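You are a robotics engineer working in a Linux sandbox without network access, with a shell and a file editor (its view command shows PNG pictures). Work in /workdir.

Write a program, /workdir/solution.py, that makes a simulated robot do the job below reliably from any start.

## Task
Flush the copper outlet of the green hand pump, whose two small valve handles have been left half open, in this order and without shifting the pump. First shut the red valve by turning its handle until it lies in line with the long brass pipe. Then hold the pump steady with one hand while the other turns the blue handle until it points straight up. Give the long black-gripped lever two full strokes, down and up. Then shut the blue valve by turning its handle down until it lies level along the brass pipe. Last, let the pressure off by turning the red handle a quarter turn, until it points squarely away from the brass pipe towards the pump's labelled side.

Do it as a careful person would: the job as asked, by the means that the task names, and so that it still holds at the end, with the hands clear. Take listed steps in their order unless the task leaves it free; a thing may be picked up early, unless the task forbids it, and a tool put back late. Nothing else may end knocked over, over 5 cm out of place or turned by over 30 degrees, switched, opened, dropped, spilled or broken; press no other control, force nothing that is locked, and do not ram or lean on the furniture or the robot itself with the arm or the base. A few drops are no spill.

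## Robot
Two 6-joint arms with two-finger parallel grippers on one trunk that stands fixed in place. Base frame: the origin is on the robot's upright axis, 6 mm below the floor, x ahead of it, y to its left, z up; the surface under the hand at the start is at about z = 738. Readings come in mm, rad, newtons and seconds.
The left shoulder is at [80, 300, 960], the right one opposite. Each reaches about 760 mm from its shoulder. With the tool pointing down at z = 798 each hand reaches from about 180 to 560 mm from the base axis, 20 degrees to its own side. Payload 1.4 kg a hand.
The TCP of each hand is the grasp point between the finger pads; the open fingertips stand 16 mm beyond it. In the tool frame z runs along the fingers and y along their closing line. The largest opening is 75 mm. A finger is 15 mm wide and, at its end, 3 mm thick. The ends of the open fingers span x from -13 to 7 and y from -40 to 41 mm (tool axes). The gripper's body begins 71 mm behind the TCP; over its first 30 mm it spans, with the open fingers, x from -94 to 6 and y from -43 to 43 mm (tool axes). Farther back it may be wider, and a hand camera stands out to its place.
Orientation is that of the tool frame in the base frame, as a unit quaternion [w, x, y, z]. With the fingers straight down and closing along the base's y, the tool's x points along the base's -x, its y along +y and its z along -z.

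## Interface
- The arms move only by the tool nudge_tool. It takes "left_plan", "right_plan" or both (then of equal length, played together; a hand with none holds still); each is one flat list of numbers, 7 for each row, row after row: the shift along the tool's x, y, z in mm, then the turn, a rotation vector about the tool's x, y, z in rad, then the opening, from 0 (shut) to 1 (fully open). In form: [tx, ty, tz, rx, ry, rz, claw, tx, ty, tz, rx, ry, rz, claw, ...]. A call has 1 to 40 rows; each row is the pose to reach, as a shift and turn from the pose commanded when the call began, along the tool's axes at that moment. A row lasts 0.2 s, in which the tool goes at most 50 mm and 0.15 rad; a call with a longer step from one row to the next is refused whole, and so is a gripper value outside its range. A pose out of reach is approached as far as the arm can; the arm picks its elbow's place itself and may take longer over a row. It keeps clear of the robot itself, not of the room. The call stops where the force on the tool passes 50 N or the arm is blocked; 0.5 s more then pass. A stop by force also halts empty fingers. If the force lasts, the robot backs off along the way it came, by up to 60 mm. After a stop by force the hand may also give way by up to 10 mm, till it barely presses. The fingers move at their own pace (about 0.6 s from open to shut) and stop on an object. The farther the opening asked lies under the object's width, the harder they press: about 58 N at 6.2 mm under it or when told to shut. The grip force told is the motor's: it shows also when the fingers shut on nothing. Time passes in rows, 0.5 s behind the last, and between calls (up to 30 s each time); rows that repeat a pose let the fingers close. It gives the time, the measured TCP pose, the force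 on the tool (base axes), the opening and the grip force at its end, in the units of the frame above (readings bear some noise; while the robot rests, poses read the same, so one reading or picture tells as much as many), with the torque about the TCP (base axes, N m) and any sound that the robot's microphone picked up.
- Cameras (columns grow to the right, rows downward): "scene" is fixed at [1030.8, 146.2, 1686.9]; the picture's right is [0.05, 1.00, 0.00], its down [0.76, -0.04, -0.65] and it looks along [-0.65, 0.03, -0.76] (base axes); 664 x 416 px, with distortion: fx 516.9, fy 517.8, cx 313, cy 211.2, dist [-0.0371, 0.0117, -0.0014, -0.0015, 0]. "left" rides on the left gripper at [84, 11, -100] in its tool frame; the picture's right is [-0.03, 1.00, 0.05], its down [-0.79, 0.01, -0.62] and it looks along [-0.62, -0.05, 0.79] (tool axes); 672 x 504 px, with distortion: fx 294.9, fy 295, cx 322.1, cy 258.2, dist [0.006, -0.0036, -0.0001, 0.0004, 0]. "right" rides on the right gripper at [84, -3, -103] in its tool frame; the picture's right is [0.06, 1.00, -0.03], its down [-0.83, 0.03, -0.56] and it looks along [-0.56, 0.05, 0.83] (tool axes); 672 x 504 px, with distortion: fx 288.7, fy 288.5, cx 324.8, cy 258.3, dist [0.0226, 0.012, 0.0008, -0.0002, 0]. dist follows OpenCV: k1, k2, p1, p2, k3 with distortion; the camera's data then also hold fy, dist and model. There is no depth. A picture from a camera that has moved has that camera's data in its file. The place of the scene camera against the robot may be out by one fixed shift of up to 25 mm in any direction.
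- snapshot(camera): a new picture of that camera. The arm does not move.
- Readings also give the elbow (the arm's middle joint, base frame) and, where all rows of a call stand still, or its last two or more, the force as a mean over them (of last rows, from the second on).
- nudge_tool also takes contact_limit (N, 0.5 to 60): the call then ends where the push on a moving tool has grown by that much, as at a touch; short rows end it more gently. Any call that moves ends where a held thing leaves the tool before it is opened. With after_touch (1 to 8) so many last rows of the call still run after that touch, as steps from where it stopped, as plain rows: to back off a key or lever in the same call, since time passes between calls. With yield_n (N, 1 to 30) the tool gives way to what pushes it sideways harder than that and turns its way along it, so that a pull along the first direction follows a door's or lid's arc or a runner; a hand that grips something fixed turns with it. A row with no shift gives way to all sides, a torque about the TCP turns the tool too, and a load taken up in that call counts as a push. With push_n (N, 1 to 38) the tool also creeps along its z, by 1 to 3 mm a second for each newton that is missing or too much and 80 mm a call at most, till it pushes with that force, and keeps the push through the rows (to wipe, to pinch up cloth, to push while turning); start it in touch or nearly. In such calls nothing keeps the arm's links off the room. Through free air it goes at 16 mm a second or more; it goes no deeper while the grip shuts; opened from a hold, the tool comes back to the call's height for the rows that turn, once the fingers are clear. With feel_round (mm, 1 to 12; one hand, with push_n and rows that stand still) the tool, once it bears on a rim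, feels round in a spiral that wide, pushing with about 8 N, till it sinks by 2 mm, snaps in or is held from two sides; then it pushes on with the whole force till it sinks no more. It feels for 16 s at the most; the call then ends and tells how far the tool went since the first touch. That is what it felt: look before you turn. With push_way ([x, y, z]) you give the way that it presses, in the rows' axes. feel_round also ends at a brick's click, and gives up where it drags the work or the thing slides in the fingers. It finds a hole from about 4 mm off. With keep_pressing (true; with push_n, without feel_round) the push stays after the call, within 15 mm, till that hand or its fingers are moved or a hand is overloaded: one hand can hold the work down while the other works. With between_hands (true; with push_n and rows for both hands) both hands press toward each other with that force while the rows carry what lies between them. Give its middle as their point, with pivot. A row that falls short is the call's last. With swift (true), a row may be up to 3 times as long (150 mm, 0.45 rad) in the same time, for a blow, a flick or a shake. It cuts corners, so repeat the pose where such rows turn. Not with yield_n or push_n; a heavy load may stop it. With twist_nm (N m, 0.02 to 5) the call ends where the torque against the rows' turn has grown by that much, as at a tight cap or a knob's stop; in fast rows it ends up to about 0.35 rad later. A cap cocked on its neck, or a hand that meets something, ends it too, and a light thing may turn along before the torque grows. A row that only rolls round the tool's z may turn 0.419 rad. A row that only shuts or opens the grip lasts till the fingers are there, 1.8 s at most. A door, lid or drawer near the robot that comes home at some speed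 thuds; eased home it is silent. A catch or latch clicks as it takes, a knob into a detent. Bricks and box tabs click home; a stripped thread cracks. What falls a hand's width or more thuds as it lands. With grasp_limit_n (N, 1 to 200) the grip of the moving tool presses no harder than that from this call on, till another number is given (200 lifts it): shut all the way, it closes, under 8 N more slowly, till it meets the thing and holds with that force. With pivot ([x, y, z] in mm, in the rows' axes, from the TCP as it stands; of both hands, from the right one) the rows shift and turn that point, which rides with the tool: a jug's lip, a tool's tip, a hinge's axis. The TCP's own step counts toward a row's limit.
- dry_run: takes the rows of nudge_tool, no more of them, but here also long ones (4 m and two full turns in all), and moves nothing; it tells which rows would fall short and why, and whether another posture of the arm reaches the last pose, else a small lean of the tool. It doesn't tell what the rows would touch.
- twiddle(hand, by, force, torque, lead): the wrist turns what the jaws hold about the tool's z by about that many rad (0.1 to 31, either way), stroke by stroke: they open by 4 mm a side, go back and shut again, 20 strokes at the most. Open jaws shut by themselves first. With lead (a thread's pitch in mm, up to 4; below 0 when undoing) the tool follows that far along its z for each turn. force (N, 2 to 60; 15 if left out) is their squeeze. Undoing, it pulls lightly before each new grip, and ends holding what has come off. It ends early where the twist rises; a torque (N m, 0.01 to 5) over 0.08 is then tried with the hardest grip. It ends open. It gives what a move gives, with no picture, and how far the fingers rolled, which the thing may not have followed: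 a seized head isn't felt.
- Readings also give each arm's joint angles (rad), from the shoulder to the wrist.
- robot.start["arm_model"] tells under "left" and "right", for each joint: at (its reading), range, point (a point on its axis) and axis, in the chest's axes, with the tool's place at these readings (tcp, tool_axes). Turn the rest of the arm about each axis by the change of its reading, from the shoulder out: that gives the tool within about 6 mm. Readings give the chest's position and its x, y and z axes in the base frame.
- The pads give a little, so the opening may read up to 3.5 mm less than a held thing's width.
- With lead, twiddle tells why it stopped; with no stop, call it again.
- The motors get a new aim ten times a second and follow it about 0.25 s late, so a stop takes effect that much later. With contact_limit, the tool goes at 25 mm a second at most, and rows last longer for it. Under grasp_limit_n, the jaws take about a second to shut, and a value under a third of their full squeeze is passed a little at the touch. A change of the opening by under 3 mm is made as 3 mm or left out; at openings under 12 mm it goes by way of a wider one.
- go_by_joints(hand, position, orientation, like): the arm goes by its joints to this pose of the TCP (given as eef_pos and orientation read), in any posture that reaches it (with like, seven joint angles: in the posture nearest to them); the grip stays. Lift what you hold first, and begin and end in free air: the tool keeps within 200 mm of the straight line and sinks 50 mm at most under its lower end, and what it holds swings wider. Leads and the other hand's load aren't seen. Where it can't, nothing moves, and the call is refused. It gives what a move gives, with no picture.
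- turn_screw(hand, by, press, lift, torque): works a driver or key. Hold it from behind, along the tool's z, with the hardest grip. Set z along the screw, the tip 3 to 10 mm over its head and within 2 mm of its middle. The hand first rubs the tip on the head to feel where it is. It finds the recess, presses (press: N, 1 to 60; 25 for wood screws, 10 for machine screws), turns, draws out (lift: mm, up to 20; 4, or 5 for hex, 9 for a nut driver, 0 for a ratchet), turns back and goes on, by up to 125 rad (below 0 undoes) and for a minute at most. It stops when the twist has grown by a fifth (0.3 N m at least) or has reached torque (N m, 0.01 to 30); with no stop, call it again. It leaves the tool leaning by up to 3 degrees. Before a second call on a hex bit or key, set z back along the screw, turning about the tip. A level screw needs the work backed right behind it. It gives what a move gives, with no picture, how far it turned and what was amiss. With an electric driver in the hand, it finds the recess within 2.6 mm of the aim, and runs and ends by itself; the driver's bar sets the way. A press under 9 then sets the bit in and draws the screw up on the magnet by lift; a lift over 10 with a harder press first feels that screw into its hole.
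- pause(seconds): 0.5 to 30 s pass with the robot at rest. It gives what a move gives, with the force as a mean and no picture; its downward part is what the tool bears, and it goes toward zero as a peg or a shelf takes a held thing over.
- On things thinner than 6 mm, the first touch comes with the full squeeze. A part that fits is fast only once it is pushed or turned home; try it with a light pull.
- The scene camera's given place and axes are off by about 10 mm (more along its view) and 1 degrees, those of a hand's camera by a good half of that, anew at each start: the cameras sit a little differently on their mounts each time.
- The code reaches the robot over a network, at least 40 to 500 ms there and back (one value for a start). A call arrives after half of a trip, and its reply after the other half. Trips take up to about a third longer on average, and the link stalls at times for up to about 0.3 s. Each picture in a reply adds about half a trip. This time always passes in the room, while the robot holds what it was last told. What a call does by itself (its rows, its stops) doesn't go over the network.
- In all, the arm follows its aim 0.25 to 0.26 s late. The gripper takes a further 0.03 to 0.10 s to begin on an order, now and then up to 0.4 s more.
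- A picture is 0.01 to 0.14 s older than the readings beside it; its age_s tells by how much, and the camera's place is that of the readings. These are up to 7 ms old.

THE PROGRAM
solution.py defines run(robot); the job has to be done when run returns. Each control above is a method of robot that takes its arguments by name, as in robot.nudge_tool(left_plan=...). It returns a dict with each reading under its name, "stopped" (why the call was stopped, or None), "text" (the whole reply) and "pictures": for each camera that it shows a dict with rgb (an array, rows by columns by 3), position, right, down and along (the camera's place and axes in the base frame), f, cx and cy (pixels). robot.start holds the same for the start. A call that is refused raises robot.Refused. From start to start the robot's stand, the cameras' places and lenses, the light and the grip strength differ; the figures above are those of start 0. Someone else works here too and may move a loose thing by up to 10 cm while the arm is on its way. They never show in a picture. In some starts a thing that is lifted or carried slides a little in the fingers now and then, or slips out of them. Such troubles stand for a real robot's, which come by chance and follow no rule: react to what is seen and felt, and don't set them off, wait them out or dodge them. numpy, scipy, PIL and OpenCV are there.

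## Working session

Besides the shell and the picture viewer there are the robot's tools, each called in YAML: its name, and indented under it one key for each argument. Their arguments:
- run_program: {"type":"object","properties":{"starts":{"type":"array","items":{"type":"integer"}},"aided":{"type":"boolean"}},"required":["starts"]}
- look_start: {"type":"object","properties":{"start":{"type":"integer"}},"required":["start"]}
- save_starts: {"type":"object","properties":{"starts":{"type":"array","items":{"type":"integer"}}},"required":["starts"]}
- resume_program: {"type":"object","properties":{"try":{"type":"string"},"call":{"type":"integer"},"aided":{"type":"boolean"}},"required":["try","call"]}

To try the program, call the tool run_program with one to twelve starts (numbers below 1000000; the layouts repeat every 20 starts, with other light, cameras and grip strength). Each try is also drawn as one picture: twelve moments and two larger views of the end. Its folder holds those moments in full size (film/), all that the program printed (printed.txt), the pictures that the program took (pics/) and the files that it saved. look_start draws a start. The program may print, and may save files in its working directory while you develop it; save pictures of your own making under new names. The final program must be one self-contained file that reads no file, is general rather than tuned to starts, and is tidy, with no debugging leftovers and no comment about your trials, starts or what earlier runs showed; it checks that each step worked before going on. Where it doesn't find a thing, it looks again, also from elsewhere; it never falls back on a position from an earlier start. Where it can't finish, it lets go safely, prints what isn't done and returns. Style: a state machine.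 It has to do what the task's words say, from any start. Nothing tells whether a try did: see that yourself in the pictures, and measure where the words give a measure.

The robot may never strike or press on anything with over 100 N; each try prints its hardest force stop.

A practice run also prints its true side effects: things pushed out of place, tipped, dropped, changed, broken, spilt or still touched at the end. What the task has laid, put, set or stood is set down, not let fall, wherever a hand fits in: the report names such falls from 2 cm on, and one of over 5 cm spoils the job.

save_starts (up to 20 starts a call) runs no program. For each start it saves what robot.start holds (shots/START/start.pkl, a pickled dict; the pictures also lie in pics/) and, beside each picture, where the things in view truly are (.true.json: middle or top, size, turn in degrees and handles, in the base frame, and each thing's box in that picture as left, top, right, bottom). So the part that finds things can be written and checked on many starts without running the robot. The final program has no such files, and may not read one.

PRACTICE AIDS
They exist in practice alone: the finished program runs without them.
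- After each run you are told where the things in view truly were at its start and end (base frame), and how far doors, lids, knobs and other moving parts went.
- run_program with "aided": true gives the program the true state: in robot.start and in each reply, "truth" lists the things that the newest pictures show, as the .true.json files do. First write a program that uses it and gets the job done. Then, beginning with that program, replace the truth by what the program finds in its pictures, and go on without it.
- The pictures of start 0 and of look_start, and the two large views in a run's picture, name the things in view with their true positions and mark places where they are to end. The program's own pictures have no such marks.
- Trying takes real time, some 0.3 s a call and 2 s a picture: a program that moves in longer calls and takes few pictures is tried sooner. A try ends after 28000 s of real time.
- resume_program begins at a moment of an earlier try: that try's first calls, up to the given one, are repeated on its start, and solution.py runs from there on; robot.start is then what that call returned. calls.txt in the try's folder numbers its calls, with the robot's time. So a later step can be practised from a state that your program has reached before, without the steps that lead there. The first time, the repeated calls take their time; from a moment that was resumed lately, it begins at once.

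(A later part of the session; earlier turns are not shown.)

run_program:
  starts: [11230,12251,13272,14293,15314,16335,17356,18377,19398,20419]

```text
start 11230: the program ran to its end; ended at 382 s after 257 calls; force stops 0; side effects: none; picture: runs/030_start11230/film.png
truly, at the start (base frame, mm): red release valve middle [513.0, 100.0, 1009.0], turned to 45.0 degrees (shut 0.0, open 90.0); green test pump middle [586.0, 83.0, 961.0], turned -85.0 degrees; blue stub valve middle [523.0, -67.0, 1038.0], turned to 45.0 degrees (shut 0.0, open 90.0); pump lever middle [629.0, 82.0, 1175.0], turned to -0.0 degrees (shut 0.0, open 36.0); narrow waste elbow middle [398.0, -338.0, 849.0], turned 21.0 degrees; thick bleach bottle middle [382.0, 402.0, 968.0], turned -165.0 degrees; furniture polish can middle [510.0, -278.0, 931.0], turned -110.0 degrees; wide waste elbow middle [506.0, -401.0, 852.0], turned -54.0 degrees; lid middle [510.0, -278.0, 1030.0], turned -110.0 degrees; front right small clip lid middle [585.0, 353.0, 874.0], turned to -0.0 degrees (shut 0.0, open 150.0); waste pipe adaptor middle [535.0, -518.0, 851.0], turned -85.0 degrees; swept waste tee middle [580.0, -459.0, 852.0], turned -50.0 degrees; brass blanking cap middle [537.0, 46.0, 1014.0], turned -85.0 degrees; back right small clip lid middle [626.0, 356.0, 874.0], turned to -0.0 degrees (shut 0.0, open 150.0); small double pipe clip middle [648.0, -403.0, 834.0], turned -61.0 degrees; pump piston middle [619.0, 199.0, 1042.0], slid to 0.0 (shut 0.0, open 44.0)
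truly, at the end (base frame, mm): red release valve middle [503.0, 119.0, 1009.0], turned to 90.0 degrees (shut 0.0, open 90.0); green test pump middle [586.0, 83.0, 961.0], turned -85.0 degrees; blue stub valve middle [523.0, -77.0, 1012.0], turned to -0.0 degrees (shut 0.0, open 90.0); pump lever middle [629.0, 82.0, 1175.0], turned to -0.0 degrees (shut 0.0, open 36.0); lid middle [382.0, 402.0, 1098.0], turned -165.0 degrees; pump gauge needle middle [511.0, 215.0, 1047.0], turned to 0.0 degrees (shut 0.0, open 270.0); lid middle [510.0, -278.0, 1030.0], turned -110.0 degrees; thick bleach bottle middle [382.0, 402.0, 968.0], turned -165.0 degrees; furniture polish can middle [510.0, -278.0, 931.0], turned -110.0 degrees; brass blanking cap middle [537.0, 46.0, 1014.0], turned -85.0 degrees; narrow waste elbow middle [398.0, -338.0, 849.0], turned 21.0 degrees; pump piston middle [619.0, 199.0, 1042.0], slid to 0.0 (shut 0.0, open 44.0); wide waste elbow middle [506.0, -401.0, 852.0], turned -54.0 degrees; small clip jaw middle [575.0, 352.0, 867.0], turned to -5.0 degrees (shut -5.0, open 20.0); front right small clip lid middle [585.0, 353.0, 874.0], turned to -0.0 degrees (shut 0.0, open 150.0); back right small clip lid middle [626.0, 356.0, 874.0], turned to -0.0 degrees (shut 0.0, open 150.0)
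truly, parts that move: red release valve turns from 0 (shut) to 90 (open) degrees: 45 at the start, -0 to 90 on the way, 90 at the end; blue stub valve turns from 0 (shut) to 90 (open) degrees: 45 at the start, -0 to 90 on the way, -0 at the end; pump lever turns from 0 (shut) to 36 (open) degrees: -0 at the start, -0 to 36 on the way, -0 at the end; front right small clip lid turns from 0 (shut) to 150 (open) degrees: -0 at the start, -0 to -0 on the way, -0 at the end; back right small clip lid turns from 0 (shut) to 150 (open) degrees: -0 at the start, -0 to -0 on the way, -0 at the end; pump piston slides from 0 (shut) to 44 (open) mm: 0 at the start, 0 to 43 on the way, 0 at the end; small loose clip left lid turns from 0 (shut) to 150 (open) degrees: -0 at the start, -0 to -0 on the way, -0 at the end; pump gauge needle turns from 0 (shut) to 270 (open) degrees: 0 at the start, 0 to 0 on the way, 0 at the end
Done: the outlet is flushed, the blue valve is shut and the red valve is open.

start 12251: the program ran to its end; ended at 360 s after 249 calls; force stops 0; side effects: none; picture: runs/030_start12251/film.png
truly, at the start (base frame, mm): red release valve middle [566.0, 63.0, 996.0], turned to 45.0 degrees (shut 0.0, open 90.0); green test pump middle [636.0, 35.0, 948.0], turned -93.0 degrees; blue stub valve middle [552.0, -104.0, 1025.0], turned to 45.0 degrees (shut 0.0, open 90.0); pump lever middle [678.0, 28.0, 1163.0], turned to -0.0 degrees (shut 0.0, open 36.0); narrow waste elbow middle [374.0, -385.0, 836.0], turned -83.0 degrees; wide waste elbow middle [487.0, -433.0, 839.0], turned -62.0 degrees; swept waste tee middle [552.0, -501.0, 838.0], turned -58.0 degrees; small clip jaw middle [663.0, 304.0, 853.0], turned to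 -5.0 degrees (shut -5.0, open 20.0); front right small clip lid middle [673.0, 303.0, 860.0], turned to -0.0 degrees (shut 0.0, open 150.0); small double pipe clip middle [627.0, -456.0, 821.0], turned -69.0 degrees; back right small clip lid middle [714.0, 301.0, 860.0], turned to -0.0 degrees (shut 0.0, open 150.0); front left small clip lid middle [681.0, 454.0, 860.0], turned to -0.0 degrees (shut 0.0, open 150.0); long plastic pipe middle [718.0, 376.0, 851.0], turned -93.0 degrees; swept waste bend middle [441.0, -625.0, 839.0], turned -172.0 degrees; clear pipe clip bag middle [728.0, -300.0, 847.0], turned -93.0 degrees; pump piston middle [685.0, 146.0, 1029.0], slid to 0.0 (shut 0.0, open 44.0)
truly, at the end (base frame, mm): red release valve middle [559.0, 83.0, 996.0], turned to 90.0 degrees (shut 0.0, open 90.0); green test pump middle [635.0, 35.0, 948.0], turned -93.0 degrees; blue stub valve middle [551.0, -115.0, 999.0], turned to -0.0 degrees (shut 0.0, open 90.0); pump lever middle [678.0, 28.0, 1163.0], turned to -0.0 degrees (shut 0.0, open 36.0); pump gauge needle middle [580.0, 177.0, 1034.0], turned to 0.0 degrees (shut 0.0, open 270.0); narrow waste elbow middle [374.0, -385.0, 836.0], turned -83.0 degrees; brass blanking cap middle [582.0, 6.0, 1001.0], turned -93.0 degrees; pump piston middle [685.0, 146.0, 1029.0], slid to 0.0 (shut 0.0, open 44.0); wide waste elbow middle [487.0, -433.0, 839.0], turned -62.0 degrees
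truly, parts that move: red release valve turns from 0 (shut) to 90 (open) degrees: 45 at the start, -0 to 90 on the way, 90 at the end; blue stub valve turns from 0 (shut) to 90 (open) degrees: 45 at the start, -0 to 90 on the way, -0 at the end; pump lever turns from 0 (shut) to 36 (open) degrees: -0 at the start, -0 to 36 on the way, -0 at the end; small clip jaw turns from -5 (shut) to 20 (open) degrees: -5 at the start, -5 to -5 on the way, -5 at the end; front right small clip lid turns from 0 (shut) to 150 (open) degrees: -0 at the start, -0 to -0 on the way, -0 at the end; back right small clip lid turns from 0 (shut) to 150 (open) degrees: -0 at the start, -0 to -0 on the way, -0 at the end; front left small clip lid turns from 0 (shut) to 150 (open) degrees: -0 at the start, -0 to -0 on the way, -0 at the end; pump piston slides from 0 (shut) to 44 (open) mm: 0 at the start, 0 to 43.1 on the way, 0 at the end
Done: the outlet is flushed, the blue valve is shut and the red valve is open.

start 13272: the program ran to its end; ended at 413 s after 258 calls; force stops 0; side effects: none; picture: runs/030_start13272/film.png
truly, at the start (base frame, mm): red release valve middle [567.0, 47.0, 975.0], turned to 45.0 degrees (shut 0.0, open 90.0); green test pump middle [634.0, 20.0, 928.0], turned -93.0 degrees; blue stub valve middle [552.0, -114.0, 1003.0], turned to 45.0 degrees (shut 0.0, open 90.0); pump lever middle [675.0, 13.0, 1136.0], turned to -0.0 degrees (shut 0.0, open 36.0); narrow waste elbow middle [350.0, -401.0, 820.0], turned -29.0 degrees; wide waste elbow middle [488.0, -432.0, 823.0], turned -63.0 degrees; thick bleach bottle middle [576.0, 412.0, 935.0], turned 24.0 degrees; swept waste tee middle [550.0, -498.0, 823.0], turned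 -59.0 degrees; waste pipe adaptor middle [499.0, -548.0, 822.0], turned -94.0 degrees; small loose clip left lid middle [631.0, -430.0, 806.0], turned to -0.0 degrees (shut 0.0, open 150.0); small double pipe clip middle [623.0, -455.0, 806.0], turned -70.0 degrees; small loose clip right lid middle [645.0, -468.0, 806.0], turned to -0.0 degrees (shut 0.0, open 150.0); large loose clip left lid middle [611.0, -534.0, 806.0], turned to 97.0 degrees (shut 0.0, open 150.0); swept waste bend middle [397.0, -612.0, 823.0], turned -129.0 degrees; long plastic pipe middle [716.0, 349.0, 835.0], turned -93.0 degrees; wide waste pipe middle [502.0, 603.0, 820.0], turned -93.0 degrees
truly, at the end (base frame, mm): red release valve middle [560.0, 67.0, 975.0], turned to 90.0 degrees (shut 0.0, open 90.0); green test pump middle [633.0, 20.0, 928.0], turned -94.0 degrees; blue stub valve middle [550.0, -124.0, 978.0], turned to -0.0 degrees (shut 0.0, open 90.0); pump lever middle [675.0, 13.0, 1136.0], turned to -0.0 degrees (shut 0.0, open 36.0); pump gauge needle middle [581.0, 158.0, 1012.0], turned to 0.0 degrees (shut 0.0, open 270.0); lid middle [576.0, 412.0, 1061.0], turned 24.0 degrees; narrow waste elbow middle [350.0, -401.0, 820.0], turned -29.0 degrees; brass blanking cap middle [581.0, -8.0, 980.0], turned -94.0 degrees; thick bleach bottle middle [576.0, 412.0, 935.0], turned 24.0 degrees; pump piston middle [683.0, 126.0, 1007.0], slid to 0.0 (shut 0.0, open 43.0); wide waste elbow middle [488.0, -432.0, 823.0], turned -63.0 degrees
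truly, parts that move: red release valve turns from 0 (shut) to 90 (open) degrees: 45 at the start, -0 to 90 on the way, 90 at the end; blue stub valve turns from 0 (shut) to 90 (open) degrees: 45 at the start, -0 to 90 on the way, -0 at the end; pump lever turns from 0 (shut) to 36 (open) degrees: -0 at the start, -0 to 36 on the way, -0 at the end; small loose clip left lid turns from 0 (shut) to 150 (open) degrees: -0 at the start, -0 to -0 on the way, -0 at the end; small loose clip right lid turns from 0 (shut) to 150 (open) degrees: -0 at the start, -0 to -0 on the way, -0 at the end; large loose clip left lid turns from 0 (shut) to 150 (open) degrees: 97 at the start, 97 to 97 on the way, 97 at the end; large clip jaw turns from -5 (shut) to 20 (open) degrees: -5 at the start, -5 to -5 on the way, -5 at the end; pump piston slides from 0 (shut) to 43 (open) mm: 0 at the start, 0 to 41.7 on the way, 0 at the end
Done: the outlet is flushed, the blue valve is shut and the red valve is open.

start 14293: the program ran to its end; ended at 408 s after 279 calls; force stops 0; side effects: none; picture: runs/030_start14293/film.png
truly, at the start (base frame, mm): red release valve middle [609.0, 77.0, 880.0], turned to 45.0 degrees (shut 0.0, open 90.0); green test pump middle [669.0, 50.0, 837.0], turned -96.0 degrees; blue stub valve middle [590.0, -70.0, 905.0], turned to 45.0 degrees (shut 0.0, open 90.0); pump lever middle [707.0, 41.0, 1027.0], turned to -0.0 degrees (shut 0.0, open 36.0); narrow waste elbow middle [422.0, -309.0, 739.0], turned -84.0 degrees; wide waste elbow middle [519.0, -356.0, 741.0], turned -65.0 degrees; washing-up liquid middle [488.0, 342.0, 826.0], turned 49.0 degrees; waste pipe adaptor middle [524.0, -462.0, 741.0], turned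 -96.0 degrees; swept waste tee middle [573.0, -419.0, 741.0], turned -61.0 degrees; swept waste bend middle [436.0, -526.0, 742.0], turned 173.0 degrees; small clip jaw middle [641.0, -354.0, 726.0], turned to -5.0 degrees (shut -5.0, open 20.0); small double pipe clip middle [641.0, -382.0, 726.0], turned -72.0 degrees; small loose clip left lid middle [649.0, -360.0, 726.0], turned to -0.0 degrees (shut 0.0, open 150.0); valve cap middle [564.0, -538.0, 756.0], turned -96.0 degrees; small loose clip right lid middle [660.0, -395.0, 726.0], turned to -0.0 degrees (shut 0.0, open 150.0); air admittance valve middle [564.0, -538.0, 736.0], turned -96.0 degrees
truly, at the end (base frame, mm): red release valve middle [603.0, 95.0, 880.0], turned to 90.0 degrees (shut 0.0, open 90.0); green test pump middle [668.0, 50.0, 837.0], turned -96.0 degrees; blue stub valve middle [587.0, -78.0, 883.0], turned to -0.0 degrees (shut 0.0, open 90.0); pump lever middle [706.0, 41.0, 1027.0], turned to -0.0 degrees (shut 0.0, open 36.0); pump gauge needle middle [626.0, 177.0, 913.0], turned to 0.0 degrees (shut 0.0, open 270.0); washing-up liquid middle [488.0, 342.0, 826.0], turned 49.0 degrees; lid middle [627.0, 381.0, 959.0], turned 176.0 degrees; narrow waste elbow middle [422.0, -309.0, 739.0], turned -84.0 degrees; brass blanking cap middle [620.0, 26.0, 885.0], turned -96.0 degrees
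truly, parts that move: red release valve turns from 0 (shut) to 90 (open) degrees: 45 at the start, -0 to 90 on the way, 90 at the end; blue stub valve turns from 0 (shut) to 90 (open) degrees: 45 at the start, -0 to 90 on the way, -0 at the end; pump lever turns from 0 (shut) to 36 (open) degrees: -0 at the start, -0 to 36 on the way, -0 at the end; small clip jaw turns from -5 (shut) to 20 (open) degrees: -5 at the start, -5 to -5 on the way, -5 at the end; small loose clip left lid turns from 0 (shut) to 150 (open) degrees: -0 at the start, -0 to -0 on the way, -0 at the end; small loose clip right lid turns from 0 (shut) to 150 (open) degrees: -0 at the start, -0 to -0 on the way, -0 at the end; pump gauge needle turns from 0 (shut) to 270 (open) degrees: 0 at the start, 0 to 0 on the way, 0 at the end; pump piston slides from 0 (shut) to 39 (open) mm: 0 at the start, 0 to 38 on the way, 0 at the end
Could not give the lever two strokes: the fingers are not on the lever handle.
Done: the outlet is flushed, the blue valve is shut and the red valve is open.

start 15314: the program ran to its end; ended at 353 s after 243 calls; force stops 0; side effects: none; picture: runs/030_start15314/film.png
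truly, at the start (base frame, mm): red release valve middle [584.0, 183.0, 982.0], turned to 45.0 degrees (shut 0.0, open 90.0); green test pump middle [654.0, 163.0, 935.0], turned -87.0 degrees; blue stub valve middle [588.0, 19.0, 1010.0], turned to 45.0 degrees (shut 0.0, open 90.0); pump lever middle [697.0, 161.0, 1145.0], turned to -0.0 degrees (shut 0.0, open 36.0); narrow waste elbow middle [439.0, -330.0, 826.0], turned -54.0 degrees; wide waste elbow middle [560.0, -306.0, 829.0], turned -56.0 degrees; cleaner bottle middle [493.0, 475.0, 934.0], turned 47.0 degrees; waste pipe adaptor middle [584.0, -422.0, 828.0], turned -87.0 degrees; swept waste tee middle [630.0, -366.0, 828.0], turned -52.0 degrees; lid middle [493.0, 475.0, 1055.0], turned 47.0 degrees; swept waste bend middle [518.0, -542.0, 829.0], turned -137.0 degrees; brass blanking cap middle [606.0, 129.0, 987.0], turned -87.0 degrees; front right small clip lid middle [662.0, 427.0, 850.0], turned to -0.0 degrees (shut 0.0, open 150.0); small double pipe clip middle [698.0, -314.0, 811.0], turned -63.0 degrees; small loose clip left lid middle [703.0, -288.0, 811.0], turned to -0.0 degrees (shut 0.0, open 150.0); valve cap middle [641.0, -497.0, 845.0], turned -87.0 degrees
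truly, at the end (base frame, mm): red release valve middle [575.0, 201.0, 982.0], turned to 90.0 degrees (shut 0.0, open 90.0); green test pump middle [654.0, 163.0, 935.0], turned -87.0 degrees; blue stub valve middle [589.0, 9.0, 985.0], turned to -0.0 degrees (shut 0.0, open 90.0); pump lever middle [697.0, 161.0, 1145.0], turned to -0.0 degrees (shut 0.0, open 36.0); pump gauge needle middle [585.0, 294.0, 1019.0], turned to 0.0 degrees (shut 0.0, open 270.0); lid middle [493.0, 475.0, 1055.0], turned 47.0 degrees; brass blanking cap middle [606.0, 129.0, 987.0], turned -87.0 degrees; narrow waste elbow middle [439.0, -330.0, 826.0], turned -54.0 degrees; cleaner bottle middle [493.0, 475.0, 934.0], turned 47.0 degrees; wide waste elbow middle [560.0, -306.0, 829.0], turned -56.0 degrees; pump piston middle [691.0, 276.0, 1014.0], slid to 0.0 (shut 0.0, open 43.0)
truly, parts that move: red release valve turns from 0 (shut) to 90 (open) degrees: 45 at the start, -0 to 90 on the way, 90 at the end; blue stub valve turns from 0 (shut) to 90 (open) degrees: 45 at the start, -0 to 90 on the way, -0 at the end; pump lever turns from 0 (shut) to 36 (open) degrees: -0 at the start, -0 to 36 on the way, -0 at the end; front right small clip lid turns from 0 (shut) to 150 (open) degrees: -0 at the start, -0 to -0 on the way, -0 at the end; small loose clip left lid turns from 0 (shut) to 150 (open) degrees: -0 at the start, -0 to -0 on the way, -0 at the end; large loose clip left lid turns from 0 (shut) to 150 (open) degrees: 97 at the start, 97 to 97 on the way, 97 at the end; small push-fit elbow collet slides from 0 (shut) to 1 (open) mm: -0 at the start, -0 to -0 on the way, -0 at the end; pump piston slides from 0 (shut) to 43 (open) mm: 0 at the start, 0 to 42 on the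 way, 0 at the end
Done: the outlet is flushed, the blue valve is shut and the red valve is open.

start 16335: the program ran to its end; ended at 390 s after 247 calls; force stops 0; side effects: none; picture: runs/030_start16335/film.png
truly, at the start (base frame, mm): red release valve middle [549.0, 198.0, 865.0], turned to 45.0 degrees (shut 0.0, open 90.0); green test pump middle [611.0, 183.0, 823.0], turned -85.0 degrees; blue stub valve middle [558.0, 54.0, 890.0], turned to 45.0 degrees (shut 0.0, open 90.0); pump lever middle [649.0, 182.0, 1008.0], turned to -0.0 degrees (shut 0.0, open 36.0); thick bleach bottle middle [443.0, 421.0, 829.0], turned -51.0 degrees; narrow waste elbow middle [463.0, -196.0, 727.0], turned -30.0 degrees; swept waste bend middle [486.0, -406.0, 730.0], turned -170.0 degrees; brass blanking cap middle [570.0, 151.0, 869.0], turned -85.0 degrees; wide waste elbow middle [544.0, -234.0, 730.0], turned -54.0 degrees; waste pipe adaptor middle [570.0, -334.0, 729.0], turned -85.0 degrees; pump piston middle [639.0, 283.0, 893.0], slid to 0.0 (shut 0.0, open 38.0); swept waste tee middle [608.0, -283.0, 730.0], turned -50.0 degrees; large push-fit coupler collar middle [472.0, -514.0, 725.0], turned to -0.0 degrees (shut 0.0, open 90.0); large push-fit coupler collet middle [457.0, -518.0, 725.0], slid to -0.0 (shut 0.0, open 1.0); large push-fit coupler middle [489.0, -508.0, 725.0], turned 18.0 degrees; large push-fit coupler collar middle [507.0, -502.0, 725.0], turned to -0.0 degrees (shut 0.0, open 90.0)
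truly, at the end (base frame, mm): red release valve middle [540.0, 214.0, 865.0], turned to 90.0 degrees (shut 0.0, open 90.0); green test pump middle [611.0, 183.0, 823.0], turned -85.0 degrees; blue stub valve middle [559.0, 45.0, 868.0], turned to -0.0 degrees (shut 0.0, open 90.0); pump lever middle [649.0, 182.0, 1008.0], turned to -0.0 degrees (shut 0.0, open 36.0); lid middle [443.0, 421.0, 941.0], turned -51.0 degrees; pump gauge needle middle [546.0, 296.0, 897.0], turned to 0.0 degrees (shut 0.0, open 270.0); brass blanking cap middle [570.0, 151.0, 869.0], turned -85.0 degrees; thick bleach bottle middle [443.0, 421.0, 829.0], turned -51.0 degrees; pump piston middle [639.0, 283.0, 893.0], slid to 0.0 (shut 0.0, open 38.0)
truly, parts that move: red release valve turns from 0 (shut) to 90 (open) degrees: 45 at the start, -0 to 90 on the way, 90 at the end; blue stub valve turns from 0 (shut) to 90 (open) degrees: 45 at the start, -0 to 90 on the way, -0 at the end; pump lever turns from 0 (shut) to 36 (open) degrees: -0 at the start, -0 to 36 on the way, -0 at the end; pump piston slides from 0 (shut) to 38 (open) mm: 0 at the start, 0 to 37 on the way, 0 at the end; large push-fit coupler collar turns from 0 (shut) to 90 (open) degrees: -0 at the start, -0 to -0 on the way, -0 at the end; large push-fit coupler collet slides from 0 (shut) to 1 (open) mm: -0 at the start, -0 to -0 on the way, -0 at the end; large push-fit coupler collar turns from 0 (shut) to 90 (open) degrees: -0 at the start, -0 to -0 on the way, -0 at the end; small push-fit elbow collet slides from 0 (shut) to 1 (open) mm: -0 at the start, -0 to -0 on the way, -0 at the end
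Done: the outlet is flushed, the blue valve is shut and the red valve is open.

start 17356: the program ran to its end; ended at 410 s after 245 calls; force stops 0; side effects: none; picture: runs/030_start17356/film.png
truly, at the start (base frame, mm): red release valve middle [543.0, 87.0, 992.0], turned to 45.0 degrees (shut 0.0, open 90.0); green test pump middle [613.0, 60.0, 944.0], turned -93.0 degrees; blue stub valve middle [531.0, -79.0, 1021.0], turned to 45.0 degrees (shut 0.0, open 90.0); pump lever middle [655.0, 54.0, 1157.0], turned to -0.0 degrees (shut 0.0, open 36.0); narrow waste elbow middle [396.0, -326.0, 833.0], turned -29.0 degrees; wide waste elbow middle [470.0, -406.0, 836.0], turned -62.0 degrees; washing-up liquid middle [487.0, 383.0, 931.0], turned 48.0 degrees; swept waste tee middle [536.0, -473.0, 836.0], turned -58.0 degrees; waste pipe adaptor middle [484.0, -526.0, 835.0], turned -93.0 degrees; small loose clip left lid middle [617.0, -402.0, 818.0], turned to -0.0 degrees (shut 0.0, open 150.0); small double pipe clip middle [610.0, -427.0, 818.0], turned -69.0 degrees; small loose clip right lid middle [633.0, -440.0, 818.0], turned to -0.0 degrees (shut 0.0, open 150.0); clear pipe clip bag middle [708.0, -271.0, 844.0], turned -93.0 degrees; large double pipe clip middle [592.0, -555.0, 819.0], turned -66.0 degrees; large clip jaw middle [604.0, -557.0, 819.0], turned to -5.0 degrees (shut -5.0, open 20.0); air admittance valve middle [534.0, -608.0, 830.0], turned -93.0 degrees
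truly, at the end (base frame, mm): red release valve middle [542.0, 111.0, 992.0], turned to 90.0 degrees (shut 0.0, open 90.0); green test pump middle [613.0, 56.0, 944.0], turned -99.0 degrees; blue stub valve middle [513.0, -83.0, 995.0], turned to -0.0 degrees (shut 0.0, open 90.0); pump lever middle [654.0, 44.0, 1157.0], turned to -0.0 degrees (shut 0.0, open 36.0); pump gauge needle middle [573.0, 201.0, 1030.0], turned to 0.0 degrees (shut 0.0, open 270.0); brass blanking cap middle [557.0, 32.0, 997.0], turned -99.0 degrees; narrow waste elbow middle [396.0, -326.0, 833.0], turned -29.0 degrees; washing-up liquid middle [487.0, 383.0, 931.0], turned 48.0 degrees; pump piston middle [673.0, 160.0, 1025.0], slid to 0.0 (shut 0.0, open 44.0); wide waste elbow middle [470.0, -406.0, 836.0], turned -62.0 degrees
truly, parts that move: red release valve turns from 0 (shut) to 90 (open) degrees: 45 at the start, -0 to 90 on the way, 90 at the end; blue stub valve turns from 0 (shut) to 90 (open) degrees: 45 at the start, -0 to 90 on the way, -0 at the end; pump lever turns from 0 (shut) to 36 (open) degrees: -0 at the start, -0 to 36 on the way, -0 at the end; small loose clip left lid turns from 0 (shut) to 150 (open) degrees: -0 at the start, -0 to -0 on the way, -0 at the end; small loose clip right lid turns from 0 (shut) to 150 (open) degrees: -0 at the start, -0 to -0 on the way, -0 at the end; large clip jaw turns from -5 (shut) to 20 (open) degrees: -5 at the start, -5 to -5 on the way, -5 at the end; pump piston slides from 0 (shut) to 44 (open) mm: 0 at the start, 0 to 42.8 on the way, 0 at the end; pump gauge needle turns from 0 (shut) to 270 (open) degrees: 0 at the start, 0 to 0 on the way, 0 at the end
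Done: the outlet is flushed, the blue valve is shut and the red valve is open.

start 18377: the program ran to its end; ended at 337 s after 254 calls; force stops 0; side effects: none; picture: runs/030_start18377/film.png
truly, at the start (base frame, mm): red release valve middle [570.0, 63.0, 983.0], turned to 45.0 degrees (shut 0.0, open 90.0); green test pump middle [639.0, 36.0, 935.0], turned -93.0 degrees; blue stub valve middle [558.0, -102.0, 1011.0], turned to 45.0 degrees (shut 0.0, open 90.0); pump lever middle [681.0, 29.0, 1146.0], turned to -0.0 degrees (shut 0.0, open 36.0); narrow waste elbow middle [373.0, -403.0, 825.0], turned -40.0 degrees; wide waste elbow middle [497.0, -425.0, 828.0], turned -62.0 degrees; swept waste tee middle [562.0, -492.0, 828.0], turned -58.0 degrees; small clip jaw middle [664.0, 300.0, 843.0], turned to -5.0 degrees (shut -5.0, open 20.0); waste pipe adaptor middle [510.0, -543.0, 827.0], turned -93.0 degrees; front right small clip lid middle [673.0, 300.0, 850.0], turned to -0.0 degrees (shut 0.0, open 150.0); small double pipe clip middle [635.0, -446.0, 811.0], turned -69.0 degrees; back right small clip lid middle [714.0, 298.0, 850.0], turned to -0.0 degrees (shut 0.0, open 150.0); front left small clip lid middle [680.0, 448.0, 850.0], turned to -0.0 degrees (shut 0.0, open 150.0); long plastic pipe middle [717.0, 372.0, 841.0], turned -93.0 degrees; wide waste pipe middle [496.0, 626.0, 825.0], turned -93.0 degrees; clear pipe clip bag middle [733.0, -292.0, 836.0], turned -93.0 degrees
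truly, at the end (base frame, mm): red release valve middle [563.0, 82.0, 983.0], turned to 90.0 degrees (shut 0.0, open 90.0); green test pump middle [639.0, 36.0, 935.0], turned -93.0 degrees; blue stub valve middle [557.0, -112.0, 986.0], turned to -0.0 degrees (shut 0.0, open 90.0); pump lever middle [681.0, 29.0, 1146.0], turned to -0.0 degrees (shut 0.0, open 36.0); pump gauge needle middle [583.0, 175.0, 1020.0], turned to 0.0 degrees (shut 0.0, open 270.0); narrow waste elbow middle [373.0, -403.0, 825.0], turned -40.0 degrees; brass blanking cap middle [586.0, 7.0, 988.0], turned -93.0 degrees; pump piston middle [687.0, 145.0, 1015.0], slid to 0.0 (shut 0.0, open 43.0); wide waste elbow middle [497.0, -425.0, 828.0], turned -62.0 degrees
truly, parts that move: red release valve turns from 0 (shut) to 90 (open) degrees: 45 at the start, -0 to 90 on the way, 90 at the end; blue stub valve turns from 0 (shut) to 90 (open) degrees: 45 at the start, -0 to 90 on the way, -0 at the end; pump lever turns from 0 (shut) to 36 (open) degrees: -0 at the start, -0 to 36 on the way, -0 at the end; small clip jaw turns from -5 (shut) to 20 (open) degrees: -5 at the start, -5 to -5 on the way, -5 at the end; front right small clip lid turns from 0 (shut) to 150 (open) degrees: -0 at the start, -0 to -0 on the way, -0 at the end; back right small clip lid turns from 0 (shut) to 150 (open) degrees: -0 at the start, -0 to -0 on the way, -0 at the end; front left small clip lid turns from 0 (shut) to 150 (open) degrees: -0 at the start, -0 to -0 on the way, -0 at the end; large loose clip right lid turns from 0 (shut) to 150 (open) degrees: 70 at the start, 70 to 70 on the way, 70 at the end
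Done: the outlet is flushed, the blue valve is shut and the red valve is open.

start 19398: the program ran to its end; ended at 415 s after 249 calls; force stops 0; side effects: none; picture: runs/030_start19398/film.png
truly, at the start (base frame, mm): red release valve middle [613.0, 73.0, 893.0], turned to 45.0 degrees (shut 0.0, open 90.0); green test pump middle [673.0, 45.0, 850.0], turned -96.0 degrees; blue stub valve middle [593.0, -74.0, 918.0], turned to 45.0 degrees (shut 0.0, open 90.0); pump lever middle [710.0, 37.0, 1040.0], turned to -0.0 degrees (shut 0.0, open 36.0); narrow waste elbow middle [471.0, -303.0, 751.0], turned -86.0 degrees; wide waste elbow middle [521.0, -361.0, 753.0], turned -65.0 degrees; waste pipe adaptor middle [526.0, -468.0, 753.0], turned -96.0 degrees; swept waste tee middle [575.0, -424.0, 753.0], turned -61.0 degrees; swept waste bend middle [395.0, -544.0, 754.0], turned -116.0 degrees; small clip jaw middle [643.0, -359.0, 738.0], turned to -5.0 degrees (shut -5.0, open 20.0); small double pipe clip middle [643.0, -388.0, 738.0], turned -72.0 degrees; small loose clip left lid middle [651.0, -366.0, 738.0], turned to -0.0 degrees (shut 0.0, open 150.0); valve cap middle [566.0, -544.0, 768.0], turned -96.0 degrees; small loose clip right lid middle [663.0, -401.0, 738.0], turned to -0.0 degrees (shut 0.0, open 150.0); air admittance valve middle [566.0, -544.0, 748.0], turned -96.0 degrees; large double pipe clip middle [620.0, -500.0, 738.0], turned -69.0 degrees
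truly, at the end (base frame, mm): red release valve middle [607.0, 91.0, 893.0], turned to 90.0 degrees (shut 0.0, open 90.0); green test pump middle [673.0, 45.0, 850.0], turned -96.0 degrees; blue stub valve middle [592.0, -83.0, 895.0], turned to -0.0 degrees (shut 0.0, open 90.0); pump lever middle [710.0, 37.0, 1040.0], turned to -0.0 degrees (shut 0.0, open 36.0); pump gauge needle middle [630.0, 173.0, 926.0], turned to 0.0 degrees (shut 0.0, open 270.0); narrow waste elbow middle [471.0, -303.0, 751.0], turned -86.0 degrees; brass blanking cap middle [624.0, 22.0, 897.0], turned -96.0 degrees
truly, parts that move: red release valve turns from 0 (shut) to 90 (open) degrees: 45 at the start, -0 to 90 on the way, 90 at the end; blue stub valve turns from 0 (shut) to 90 (open) degrees: 45 at the start, -0 to 90 on the way, -0 at the end; pump lever turns from 0 (shut) to 36 (open) degrees: -0 at the start, -0 to 36 on the way, -0 at the end; small clip jaw turns from -5 (shut) to 20 (open) degrees: -5 at the start, -5 to -5 on the way, -5 at the end; small loose clip left lid turns from 0 (shut) to 150 (open) degrees: -0 at the start, -0 to -0 on the way, -0 at the end; small loose clip right lid turns from 0 (shut) to 150 (open) degrees: -0 at the start, -0 to -0 on the way, -0 at the end; pump gauge needle turns from 0 (shut) to 270 (open) degrees: 0 at the start, 0 to 0 on the way, 0 at the end; pump piston slides from 0 (shut) to 39 (open) mm: 0 at the start, 0 to 38.1 on the way, 0 at the end
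Done: the outlet is flushed, the blue valve is shut and the red valve is open.

start 20419: the program ran to its end; ended at 340 s after 239 calls; force stops 0; side effects: none; picture: runs/030_start20419/film.png
truly, at the start (base frame, mm): red release valve middle [621.0, 220.0, 872.0], turned to 45.0 degrees (shut 0.0, open 90.0); green test pump middle [684.0, 203.0, 830.0], turned -87.0 degrees; blue stub valve middle [624.0, 76.0, 897.0], turned to 45.0 degrees (shut 0.0, open 90.0); pump lever middle [721.0, 200.0, 1015.0], turned to -0.0 degrees (shut 0.0, open 36.0); narrow waste elbow middle [520.0, -236.0, 734.0], turned -56.0 degrees; swept waste bend middle [547.0, -406.0, 737.0], turned -166.0 degrees; measuring jug middle [507.0, 517.0, 781.0], turned 18.0 degrees; waste pipe adaptor middle [618.0, -313.0, 735.0], turned -87.0 degrees; large push-fit coupler collet middle [497.0, -493.0, 732.0], slid to -0.0 (shut 0.0, open 1.0); wide waste elbow middle [597.0, -212.0, 736.0], turned -57.0 degrees; large push-fit coupler collar middle [512.0, -489.0, 732.0], turned to -0.0 degrees (shut 0.0, open 90.0); large push-fit coupler middle [530.0, -484.0, 732.0], turned 16.0 degrees; brass blanking cap middle [640.0, 173.0, 876.0], turned -87.0 degrees; large push-fit coupler collar middle [548.0, -479.0, 732.0], turned to -0.0 degrees (shut 0.0, open 90.0); large push-fit coupler collet middle [563.0, -474.0, 732.0], slid to -0.0 (shut 0.0, open 1.0); small push-fit elbow collet middle [587.0, -455.0, 728.0], slid to -0.0 (shut 0.0, open 1.0)
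truly, at the end (base frame, mm): red release valve middle [614.0, 237.0, 872.0], turned to 90.0 degrees (shut 0.0, open 90.0); green test pump middle [683.0, 203.0, 830.0], turned -87.0 degrees; blue stub valve middle [624.0, 67.0, 875.0], turned to -0.0 degrees (shut 0.0, open 90.0); pump lever middle [721.0, 200.0, 1015.0], turned to -0.0 degrees (shut 0.0, open 36.0); pump gauge needle middle [623.0, 319.0, 904.0], turned to 0.0 degrees (shut 0.0, open 270.0); brass blanking cap middle [640.0, 173.0, 876.0], turned -87.0 degrees; narrow waste elbow middle [520.0, -236.0, 734.0], turned -56.0 degrees
truly, parts that move: red release valve turns from 0 (shut) to 90 (open) degrees: 45 at the start, -0 to 90 on the way, 90 at the end; blue stub valve turns from 0 (shut) to 90 (open) degrees: 45 at the start, -0 to 90 on the way, -0 at the end; pump lever turns from 0 (shut) to 36 (open) degrees: -0 at the start, -0 to 36 on the way, -0 at the end; large push-fit coupler collet slides from 0 (shut) to 1 (open) mm: -0 at the start, -0 to -0 on the way, -0 at the end; large push-fit coupler collar turns from 0 (shut) to 90 (open) degrees: -0 at the start, -0 to -0 on the way, -0 at the end; large push-fit coupler collar turns from 0 (shut) to 90 (open) degrees: -0 at the start, -0 to -0 on the way, -0 at the end; small push-fit elbow collet slides from 0 (shut) to 1 (open) mm: -0 at the start, -0 to -0 on the way, -0 at the end; small push-fit elbow collar turns from 0 (shut) to 90 (open) degrees: -0 at the start, -0 to -0 on the way, 0 at the end
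Done: the outlet is flushed, the blue valve is shut and the red valve is open.
```

```bash
cd /workdir
cat dev/harness.py; cat dev/sum.py; cat dev/build.sh; cat dev/ed.py; ls dev src; dev/build.sh dev/harness.py
```

```text
# ---- dev harness
import pickle, traceback
np.set_printoptions(precision=1, suppress=True, linewidth=220)
class Recorder:
    def __init__(s, robot): s.r=robot; s.start=robot.start; s.Refused=robot.Refused; s.log=[]; s.T={}; s.note(robot.start)
    def note(s, r):
        tr=r.get('truth')
        if tr: s.T.update({t['name']:t for t in (tr['things'] if isinstance(tr,dict) else tr)})
    def __getattr__(s, name):
        f=getattr(s.r,name)
        def call(**k):
            r=f(**k); s.note(r); c=dict(r); c.pop('truth',0)
            c['T']={n:s.T[n] for n in ('green test pump','red release valve','blue stub valve','pump lever') if n in s.T}
            s.log.append((name,k,c)); r=dict(r); r.pop('truth',0); return r
        return call
    def true(s):
        T=s.T
        if not T: return ''
        return 'TRUE r %.0f b %.0f l %.0f pump %s %s'%(T['red release valve']['now'],T['blue stub valve']['now'],36-T['pump lever']['now'],T['green test pump']['centre'],T['green test pump']['yaw'])
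_run=run
def run(robot):
    global REC
    REC=Recorder(robot)
    try: _run(REC)
    except Exception: print(traceback.format_exc())
    pickle.dump((robot.start,REC.log),open('log.pkl','wb'))
import builtins
def print(*a):
    with open('out.txt','a') as f: builtins.print(*a,file=f)
def wrap(cls,name,after):
    f=getattr(cls,name)
    def g(self,*a,**k):
        pre=self.belief.tool(a[0]) if hasattr(self,'belief') and a and isinstance(a[0],Arm) else None
        r=f(self,*a,**k); after(self,pre,r,*a,**k); return r
    setattr(cls,name,g)
def _look(self,pre,S,arm):
    T=self.belief.tool(arm); REC.log[-1][2]['est']=(T.R,T.p,self.belief.state.copy(),dict(self.angles),self.mounts[arm.hand].R,self.mounts[arm.hand].p,arm.gap)
    print('look#%d'%len(REC.log),arm.hand,'%.2f %.0f'%(S.match,S.support) if S else 'NONE',T.p-pre.p,'s %.3f'%self.belief.scale)
wrap(Rig,'look',_look)
wrap(Sighting,'measure',lambda s,pre,r,n:print('  measure',n,r if r is None else round(r,1),REC.true()))
wrap(Belief,'pump_moved',lambda s,pre,r,a,b:a>50 and print('  SURPRISE'))
wrap(Rig,'creep',lambda s,pre,r,arm,G,*a:print('  creep#%d'%len(REC.log),G.inv()(s.belief.tool(arm).p),arm.felt[0],'lag %.0f'%np.linalg.norm(arm.reading.p-arm.command.p)))
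wrap(Rig,'fingers',lambda s,pre,r,arm,o,**k:print('  fingers',o,arm.gap,pre.inv()(s.belief.tool(arm).p),REC.log[-1][2][arm.hand+'_grasp_force'],REC.true()))
def _take(s,pre,g,arm,name,goal):
    global G_; G_=g.grip; print('take',name,GRIPS[name].index(g.grip))
wrap(Job,'take',_take)
def _strain(s,pre,r,arm,goal,W,**o):
    T=s.belief.tool(arm); sc=s.belief.scale; a=G_.angle(T,sc); P=G_.pose(a,sc); w=G_.wrench(a,sc); tq=np.array(REC.log[-1][2][arm.hand+'_torque'])
    print('   > %.1f %.1f u %.2f'%(G_.angle(goal,sc),a,W@w/(w@w)/1000),P.inv()(T.p),arm.gap,arm.felt[0].round(),'tq %.2f'%(tq@G_.hinge.axis),REC.true()[5:])
wrap(Rig,'strain',_strain)
def _nud(s,pre,r,arm,*a): T=s.belief.tool(arm); REC.log[-1][2]['est']=(T.R,T.p,s.belief.state.copy(),dict(s.angles))
wrap(Rig,'_nudge',_nud)
wrap(Hold,'turn',lambda s,pre,r,g:print('turned',s.grip.name,g,r))
wrap(Rig,'restate',lambda s,pre,r,arm:print('  restate',pre.way_to(s.belief.tool(arm))*[1,1,1,57,57,57],arm.reading.way_to(arm.command)*[1,1,1,57,57,57],REC.log[-1][2]['time']-REC.log[-2][2].get('time',0)))
def _mv(s,pre,r,arm,*a,**k):
    t=[l for l in REC.log[-1][2]['text'].splitlines() if not l.startswith(('left_','right_','time','chest')) and 'joints allow' not in l]
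    if t: print('  text#%d'%len(REC.log),' '.join(t)[:200])
wrap(Rig,'_move',_mv)
import sys,glob,re,numpy as np
num=lambda s:[float(x) for x in re.findall(r'-?\d+\.?\d*',s)]
for d in sorted(glob.glob(f'/workdir/runs/{sys.argv[1]}*')):
    L=open(d+'/out.txt').read().splitlines(); print('==',d.split('/')[-1]); rows=[]; line=''; M={'left':[],'right':[]}
    def flush(tag):
        global rows,line
        if rows:
            r=np.array([x[:11] for x in rows]); lever=name=='lever'; ld=np.hypot(r[:,8],r[:,9]) if lever else abs(r[:,10])
            tr=(' true %.0f'%rows[-1][11+['red','blue','lever'].index(name)]) if len(rows[-1])>11 else ''
            line+=' |%s n%d end%.1f%s ld%.1f/%.1f gap%.0f-%.0f z%.0f..%.0f F%.0f'%(tag,len(r),r[-1,1],tr,np.median(ld),ld.max(),r[:,6].min(),r[:,6].max(),r[:,5].min(),r[:,5].max(),np.hypot(r[:,7],r[:,8]).max())
        rows=[]
    for l in L:
        w=l.split()
        if not w: continue
        if w[0]=='>': rows.append(num(l))
        elif w[0]=='turned': flush('' if w[3]=='True' else 'NOSTOP')
        elif w[0]=='take': name=w[1]; print(line) if line else 0; line=f'{name}{w[2]} at{cr}'
        elif w[0].startswith('creep'): cr=str([round(x) for x in num(l)[1:4]]).replace(' ','')+'lag'+w[-1]
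        elif w[0].startswith('look'):
            if w[2]=='NONE': line+=' '+w[0]+w[1][0]+':NONE'
            else: M[w[1]].append((float(w[2]),float(w[3])))
        elif w[0]=='measure': line+=f' {w[1][0]}={w[2]}'
        elif w[0]=='fingers':
            if w[1]=='0' and float(w[2])>30: line+=f' hold{cr} {w[2]}'
        elif w[0]=='restate': v=num(l); line+=' R%.0f/%.0f'%(np.linalg.norm(v[:3]),np.linalg.norm(v[3:6])) if np.linalg.norm(v[3:6])>1.5 or np.linalg.norm(v[:3])>6 else ''
        elif w[0].startswith('text'): line+=' {'+w[0][4:]+' '+(l[-28:] if 'short by' in l else l[10:70].strip())+'}'
        elif w[0].startswith('Done'): line+=' DONE'
        else: flush('ABORT'); line+=' !!'+l
    flush('ABORT'); print(line,' minmatch',*[np.min(m,0).tolist() for m in M.values() if m])
#!/bin/bash
# build.sh [extra files...]: src + extras -> solution.py
cd /workdir; cat src/*.py "$@" > solution.py; python -c "import ast;ast.parse(open('solution.py').read())" && wc -l solution.py
def sub(f,a,b):
    s=open(f).read(); assert s.count(a)==1,(f,a,s.count(a)); open(f,'w').write(s.replace(a,b))
def between(f,a,b,new):
    s=open(f).read(); i=s.index(a); j=s.index(b,i) if b else len(s); open(f,'w').write(s[:i]+new+s[j:])
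dev:
build.sh
c1.py
c10.py
c11.py
c12.py
c13.py
c2.py
c3.py
c4.py
c5.py
c6.py
c7.py
c8.py
c9.py
cams2.pkl
clear.py
crop.py
ed.py
err.py
ex1.py
exp1.py
exp10.py
exp11.py
exp2.py
exp3.py
exp4.py
exp5.py
exp6.py
exp7.py
exp8.py
exp9.py
f1.py
f2.py
f3.py
f4.py
fing.py
fing2.py
fing3.py
gr.py
gr2.py
gr3.py
hand1.py
harness.py
kin.py
lag.py
lev.py
lib.py
mont.py
mounts.pkl
out.sh
pick.py
rl.py
sfm.pkl
sfm.py
shape.py
solution_v020.py
sum.py
t1.py
t2.py
t3.py
t5.py
t6.py
tank.py
tr.py
tr2.py
v1.py
v2.py
v3.py
v4.py
v5.py
views.pkl

src:
a_head.py
b_model.py
c_vision.py
d_arm.py
e_belief.py
f_rig.py
g_grips.py
h_job.py
1201 solution.py
```

run_program:
  starts: [17356,14293]
  aided: true

```text
start 17356: the program ran to its end; ended at 416 s after 250 calls; force stops 0; side effects: none; picture: runs/031_start17356/film.png
truly, at the start (base frame, mm): red release valve middle [543.0, 87.0, 992.0], turned to 45.0 degrees (shut 0.0, open 90.0); green test pump middle [613.0, 60.0, 944.0], turned -93.0 degrees; blue stub valve middle [531.0, -79.0, 1021.0], turned to 45.0 degrees (shut 0.0, open 90.0); pump lever middle [655.0, 54.0, 1157.0], turned to -0.0 degrees (shut 0.0, open 36.0); narrow waste elbow middle [396.0, -326.0, 833.0], turned -29.0 degrees; wide waste elbow middle [470.0, -406.0, 836.0], turned -62.0 degrees; washing-up liquid middle [487.0, 383.0, 931.0], turned 48.0 degrees; swept waste tee middle [536.0, -473.0, 836.0], turned -58.0 degrees; waste pipe adaptor middle [484.0, -526.0, 835.0], turned -93.0 degrees; small loose clip left lid middle [617.0, -402.0, 818.0], turned to -0.0 degrees (shut 0.0, open 150.0); small double pipe clip middle [610.0, -427.0, 818.0], turned -69.0 degrees; small loose clip right lid middle [633.0, -440.0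, 818.0], turned to -0.0 degrees (shut 0.0, open 150.0); clear pipe clip bag middle [708.0, -271.0, 844.0], turned -93.0 degrees; large double pipe clip middle [592.0, -555.0, 819.0], turned -66.0 degrees; large clip jaw middle [604.0, -557.0, 819.0], turned to -5.0 degrees (shut -5.0, open 20.0); air admittance valve middle [534.0, -608.0, 830.0], turned -93.0 degrees
truly, at the end (base frame, mm): red release valve middle [533.0, 109.0, 992.0], turned to 90.0 degrees (shut 0.0, open 90.0); green test pump middle [610.0, 61.0, 944.0], turned -93.0 degrees; blue stub valve middle [526.0, -87.0, 995.0], turned to -0.0 degrees (shut 0.0, open 90.0); pump lever middle [652.0, 54.0, 1157.0], turned to -0.0 degrees (shut 0.0, open 36.0); pump gauge needle middle [554.0, 202.0, 1030.0], turned to 0.0 degrees (shut 0.0, open 270.0); narrow waste elbow middle [396.0, -326.0, 833.0], turned -29.0 degrees; brass blanking cap middle [556.0, 32.0, 997.0], turned -93.0 degrees; washing-up liquid middle [487.0, 383.0, 931.0], turned 48.0 degrees; pump piston middle [659.0, 171.0, 1025.0], slid to 0.0 (shut 0.0, open 44.0); wide waste elbow middle [470.0, -406.0, 836.0], turned -62.0 degrees
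truly, parts that move: red release valve turns from 0 (shut) to 90 (open) degrees: 45 at the start, -0 to 90 on the way, 90 at the end; blue stub valve turns from 0 (shut) to 90 (open) degrees: 45 at the start, -0 to 90 on the way, -0 at the end; pump lever turns from 0 (shut) to 36 (open) degrees: -0 at the start, -0 to 36 on the way, -0 at the end; small loose clip left lid turns from 0 (shut) to 150 (open) degrees: -0 at the start, -0 to -0 on the way, -0 at the end; small loose clip right lid turns from 0 (shut) to 150 (open) degrees: -0 at the start, -0 to -0 on the way, -0 at the end; large clip jaw turns from -5 (shut) to 20 (open) degrees: -5 at the start, -5 to -5 on the way, -5 at the end; pump piston slides from 0 (shut) to 44 (open) mm: 0 at the start, 0 to 42.8 on the way, 0 at the end; pump gauge needle turns from 0 (shut) to 270 (open) degrees: 0 at the start, 0 to 0 on the way, 0 at the end

start 14293: the program ran to its end; ended at 351 s after 247 calls; force stops 0; side effects: none; picture: runs/031_start14293/film.png
truly, at the start (base frame, mm): red release valve middle [609.0, 77.0, 880.0], turned to 45.0 degrees (shut 0.0, open 90.0); green test pump middle [669.0, 50.0, 837.0], turned -96.0 degrees; blue stub valve middle [590.0, -70.0, 905.0], turned to 45.0 degrees (shut 0.0, open 90.0); pump lever middle [707.0, 41.0, 1027.0], turned to -0.0 degrees (shut 0.0, open 36.0); narrow waste elbow middle [422.0, -309.0, 739.0], turned -84.0 degrees; wide waste elbow middle [519.0, -356.0, 741.0], turned -65.0 degrees; washing-up liquid middle [488.0, 342.0, 826.0], turned 49.0 degrees; waste pipe adaptor middle [524.0, -462.0, 741.0], turned -96.0 degrees; swept waste tee middle [573.0, -419.0, 741.0], turned -61.0 degrees; swept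 waste bend middle [436.0, -526.0, 742.0], turned 173.0 degrees; small clip jaw middle [641.0, -354.0, 726.0], turned to -5.0 degrees (shut -5.0, open 20.0); small double pipe clip middle [641.0, -382.0, 726.0], turned -72.0 degrees; small loose clip left lid middle [649.0, -360.0, 726.0], turned to -0.0 degrees (shut 0.0, open 150.0); valve cap middle [564.0, -538.0, 756.0], turned -96.0 degrees; small loose clip right lid middle [660.0, -395.0, 726.0], turned to -0.0 degrees (shut 0.0, open 150.0); air admittance valve middle [564.0, -538.0, 736.0], turned -96.0 degrees
truly, at the end (base frame, mm): red release valve middle [604.0, 95.0, 880.0], turned to 90.0 degrees (shut 0.0, open 90.0); green test pump middle [669.0, 50.0, 837.0], turned -96.0 degrees; blue stub valve middle [589.0, -79.0, 883.0], turned to -0.0 degrees (shut 0.0, open 90.0); pump lever middle [707.0, 41.0, 1027.0], turned to -0.0 degrees (shut 0.0, open 36.0); pump gauge needle middle [626.0, 176.0, 913.0], turned to 0.0 degrees (shut 0.0, open 270.0); washing-up liquid middle [488.0, 342.0, 826.0], turned 49.0 degrees; lid middle [627.0, 381.0, 959.0], turned 176.0 degrees; narrow waste elbow middle [422.0, -309.0, 739.0], turned -84.0 degrees; brass blanking cap middle [621.0, 26.0, 885.0], turned -96.0 degrees
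truly, parts that move: red release valve turns from 0 (shut) to 90 (open) degrees: 45 at the start, -0 to 90 on the way, 90 at the end; blue stub valve turns from 0 (shut) to 90 (open) degrees: 45 at the start, -0 to 90 on the way, -0 at the end; pump lever turns from 0 (shut) to 36 (open) degrees: -0 at the start, -0 to 36 on the way, -0 at the end; small clip jaw turns from -5 (shut) to 20 (open) degrees: -5 at the start, -5 to -5 on the way, -5 at the end; small loose clip left lid turns from 0 (shut) to 150 (open) degrees: -0 at the start, -0 to -0 on the way, -0 at the end; small loose clip right lid turns from 0 (shut) to 150 (open) degrees: -0 at the start, -0 to -0 on the way, -0 at the end; pump gauge needle turns from 0 (shut) to 270 (open) degrees: 0 at the start, 0 to 0 on the way, 0 at the end; pump piston slides from 0 (shut) to 39 (open) mm: 0 at the start, 0 to 38 on the way, 0 at the end
```

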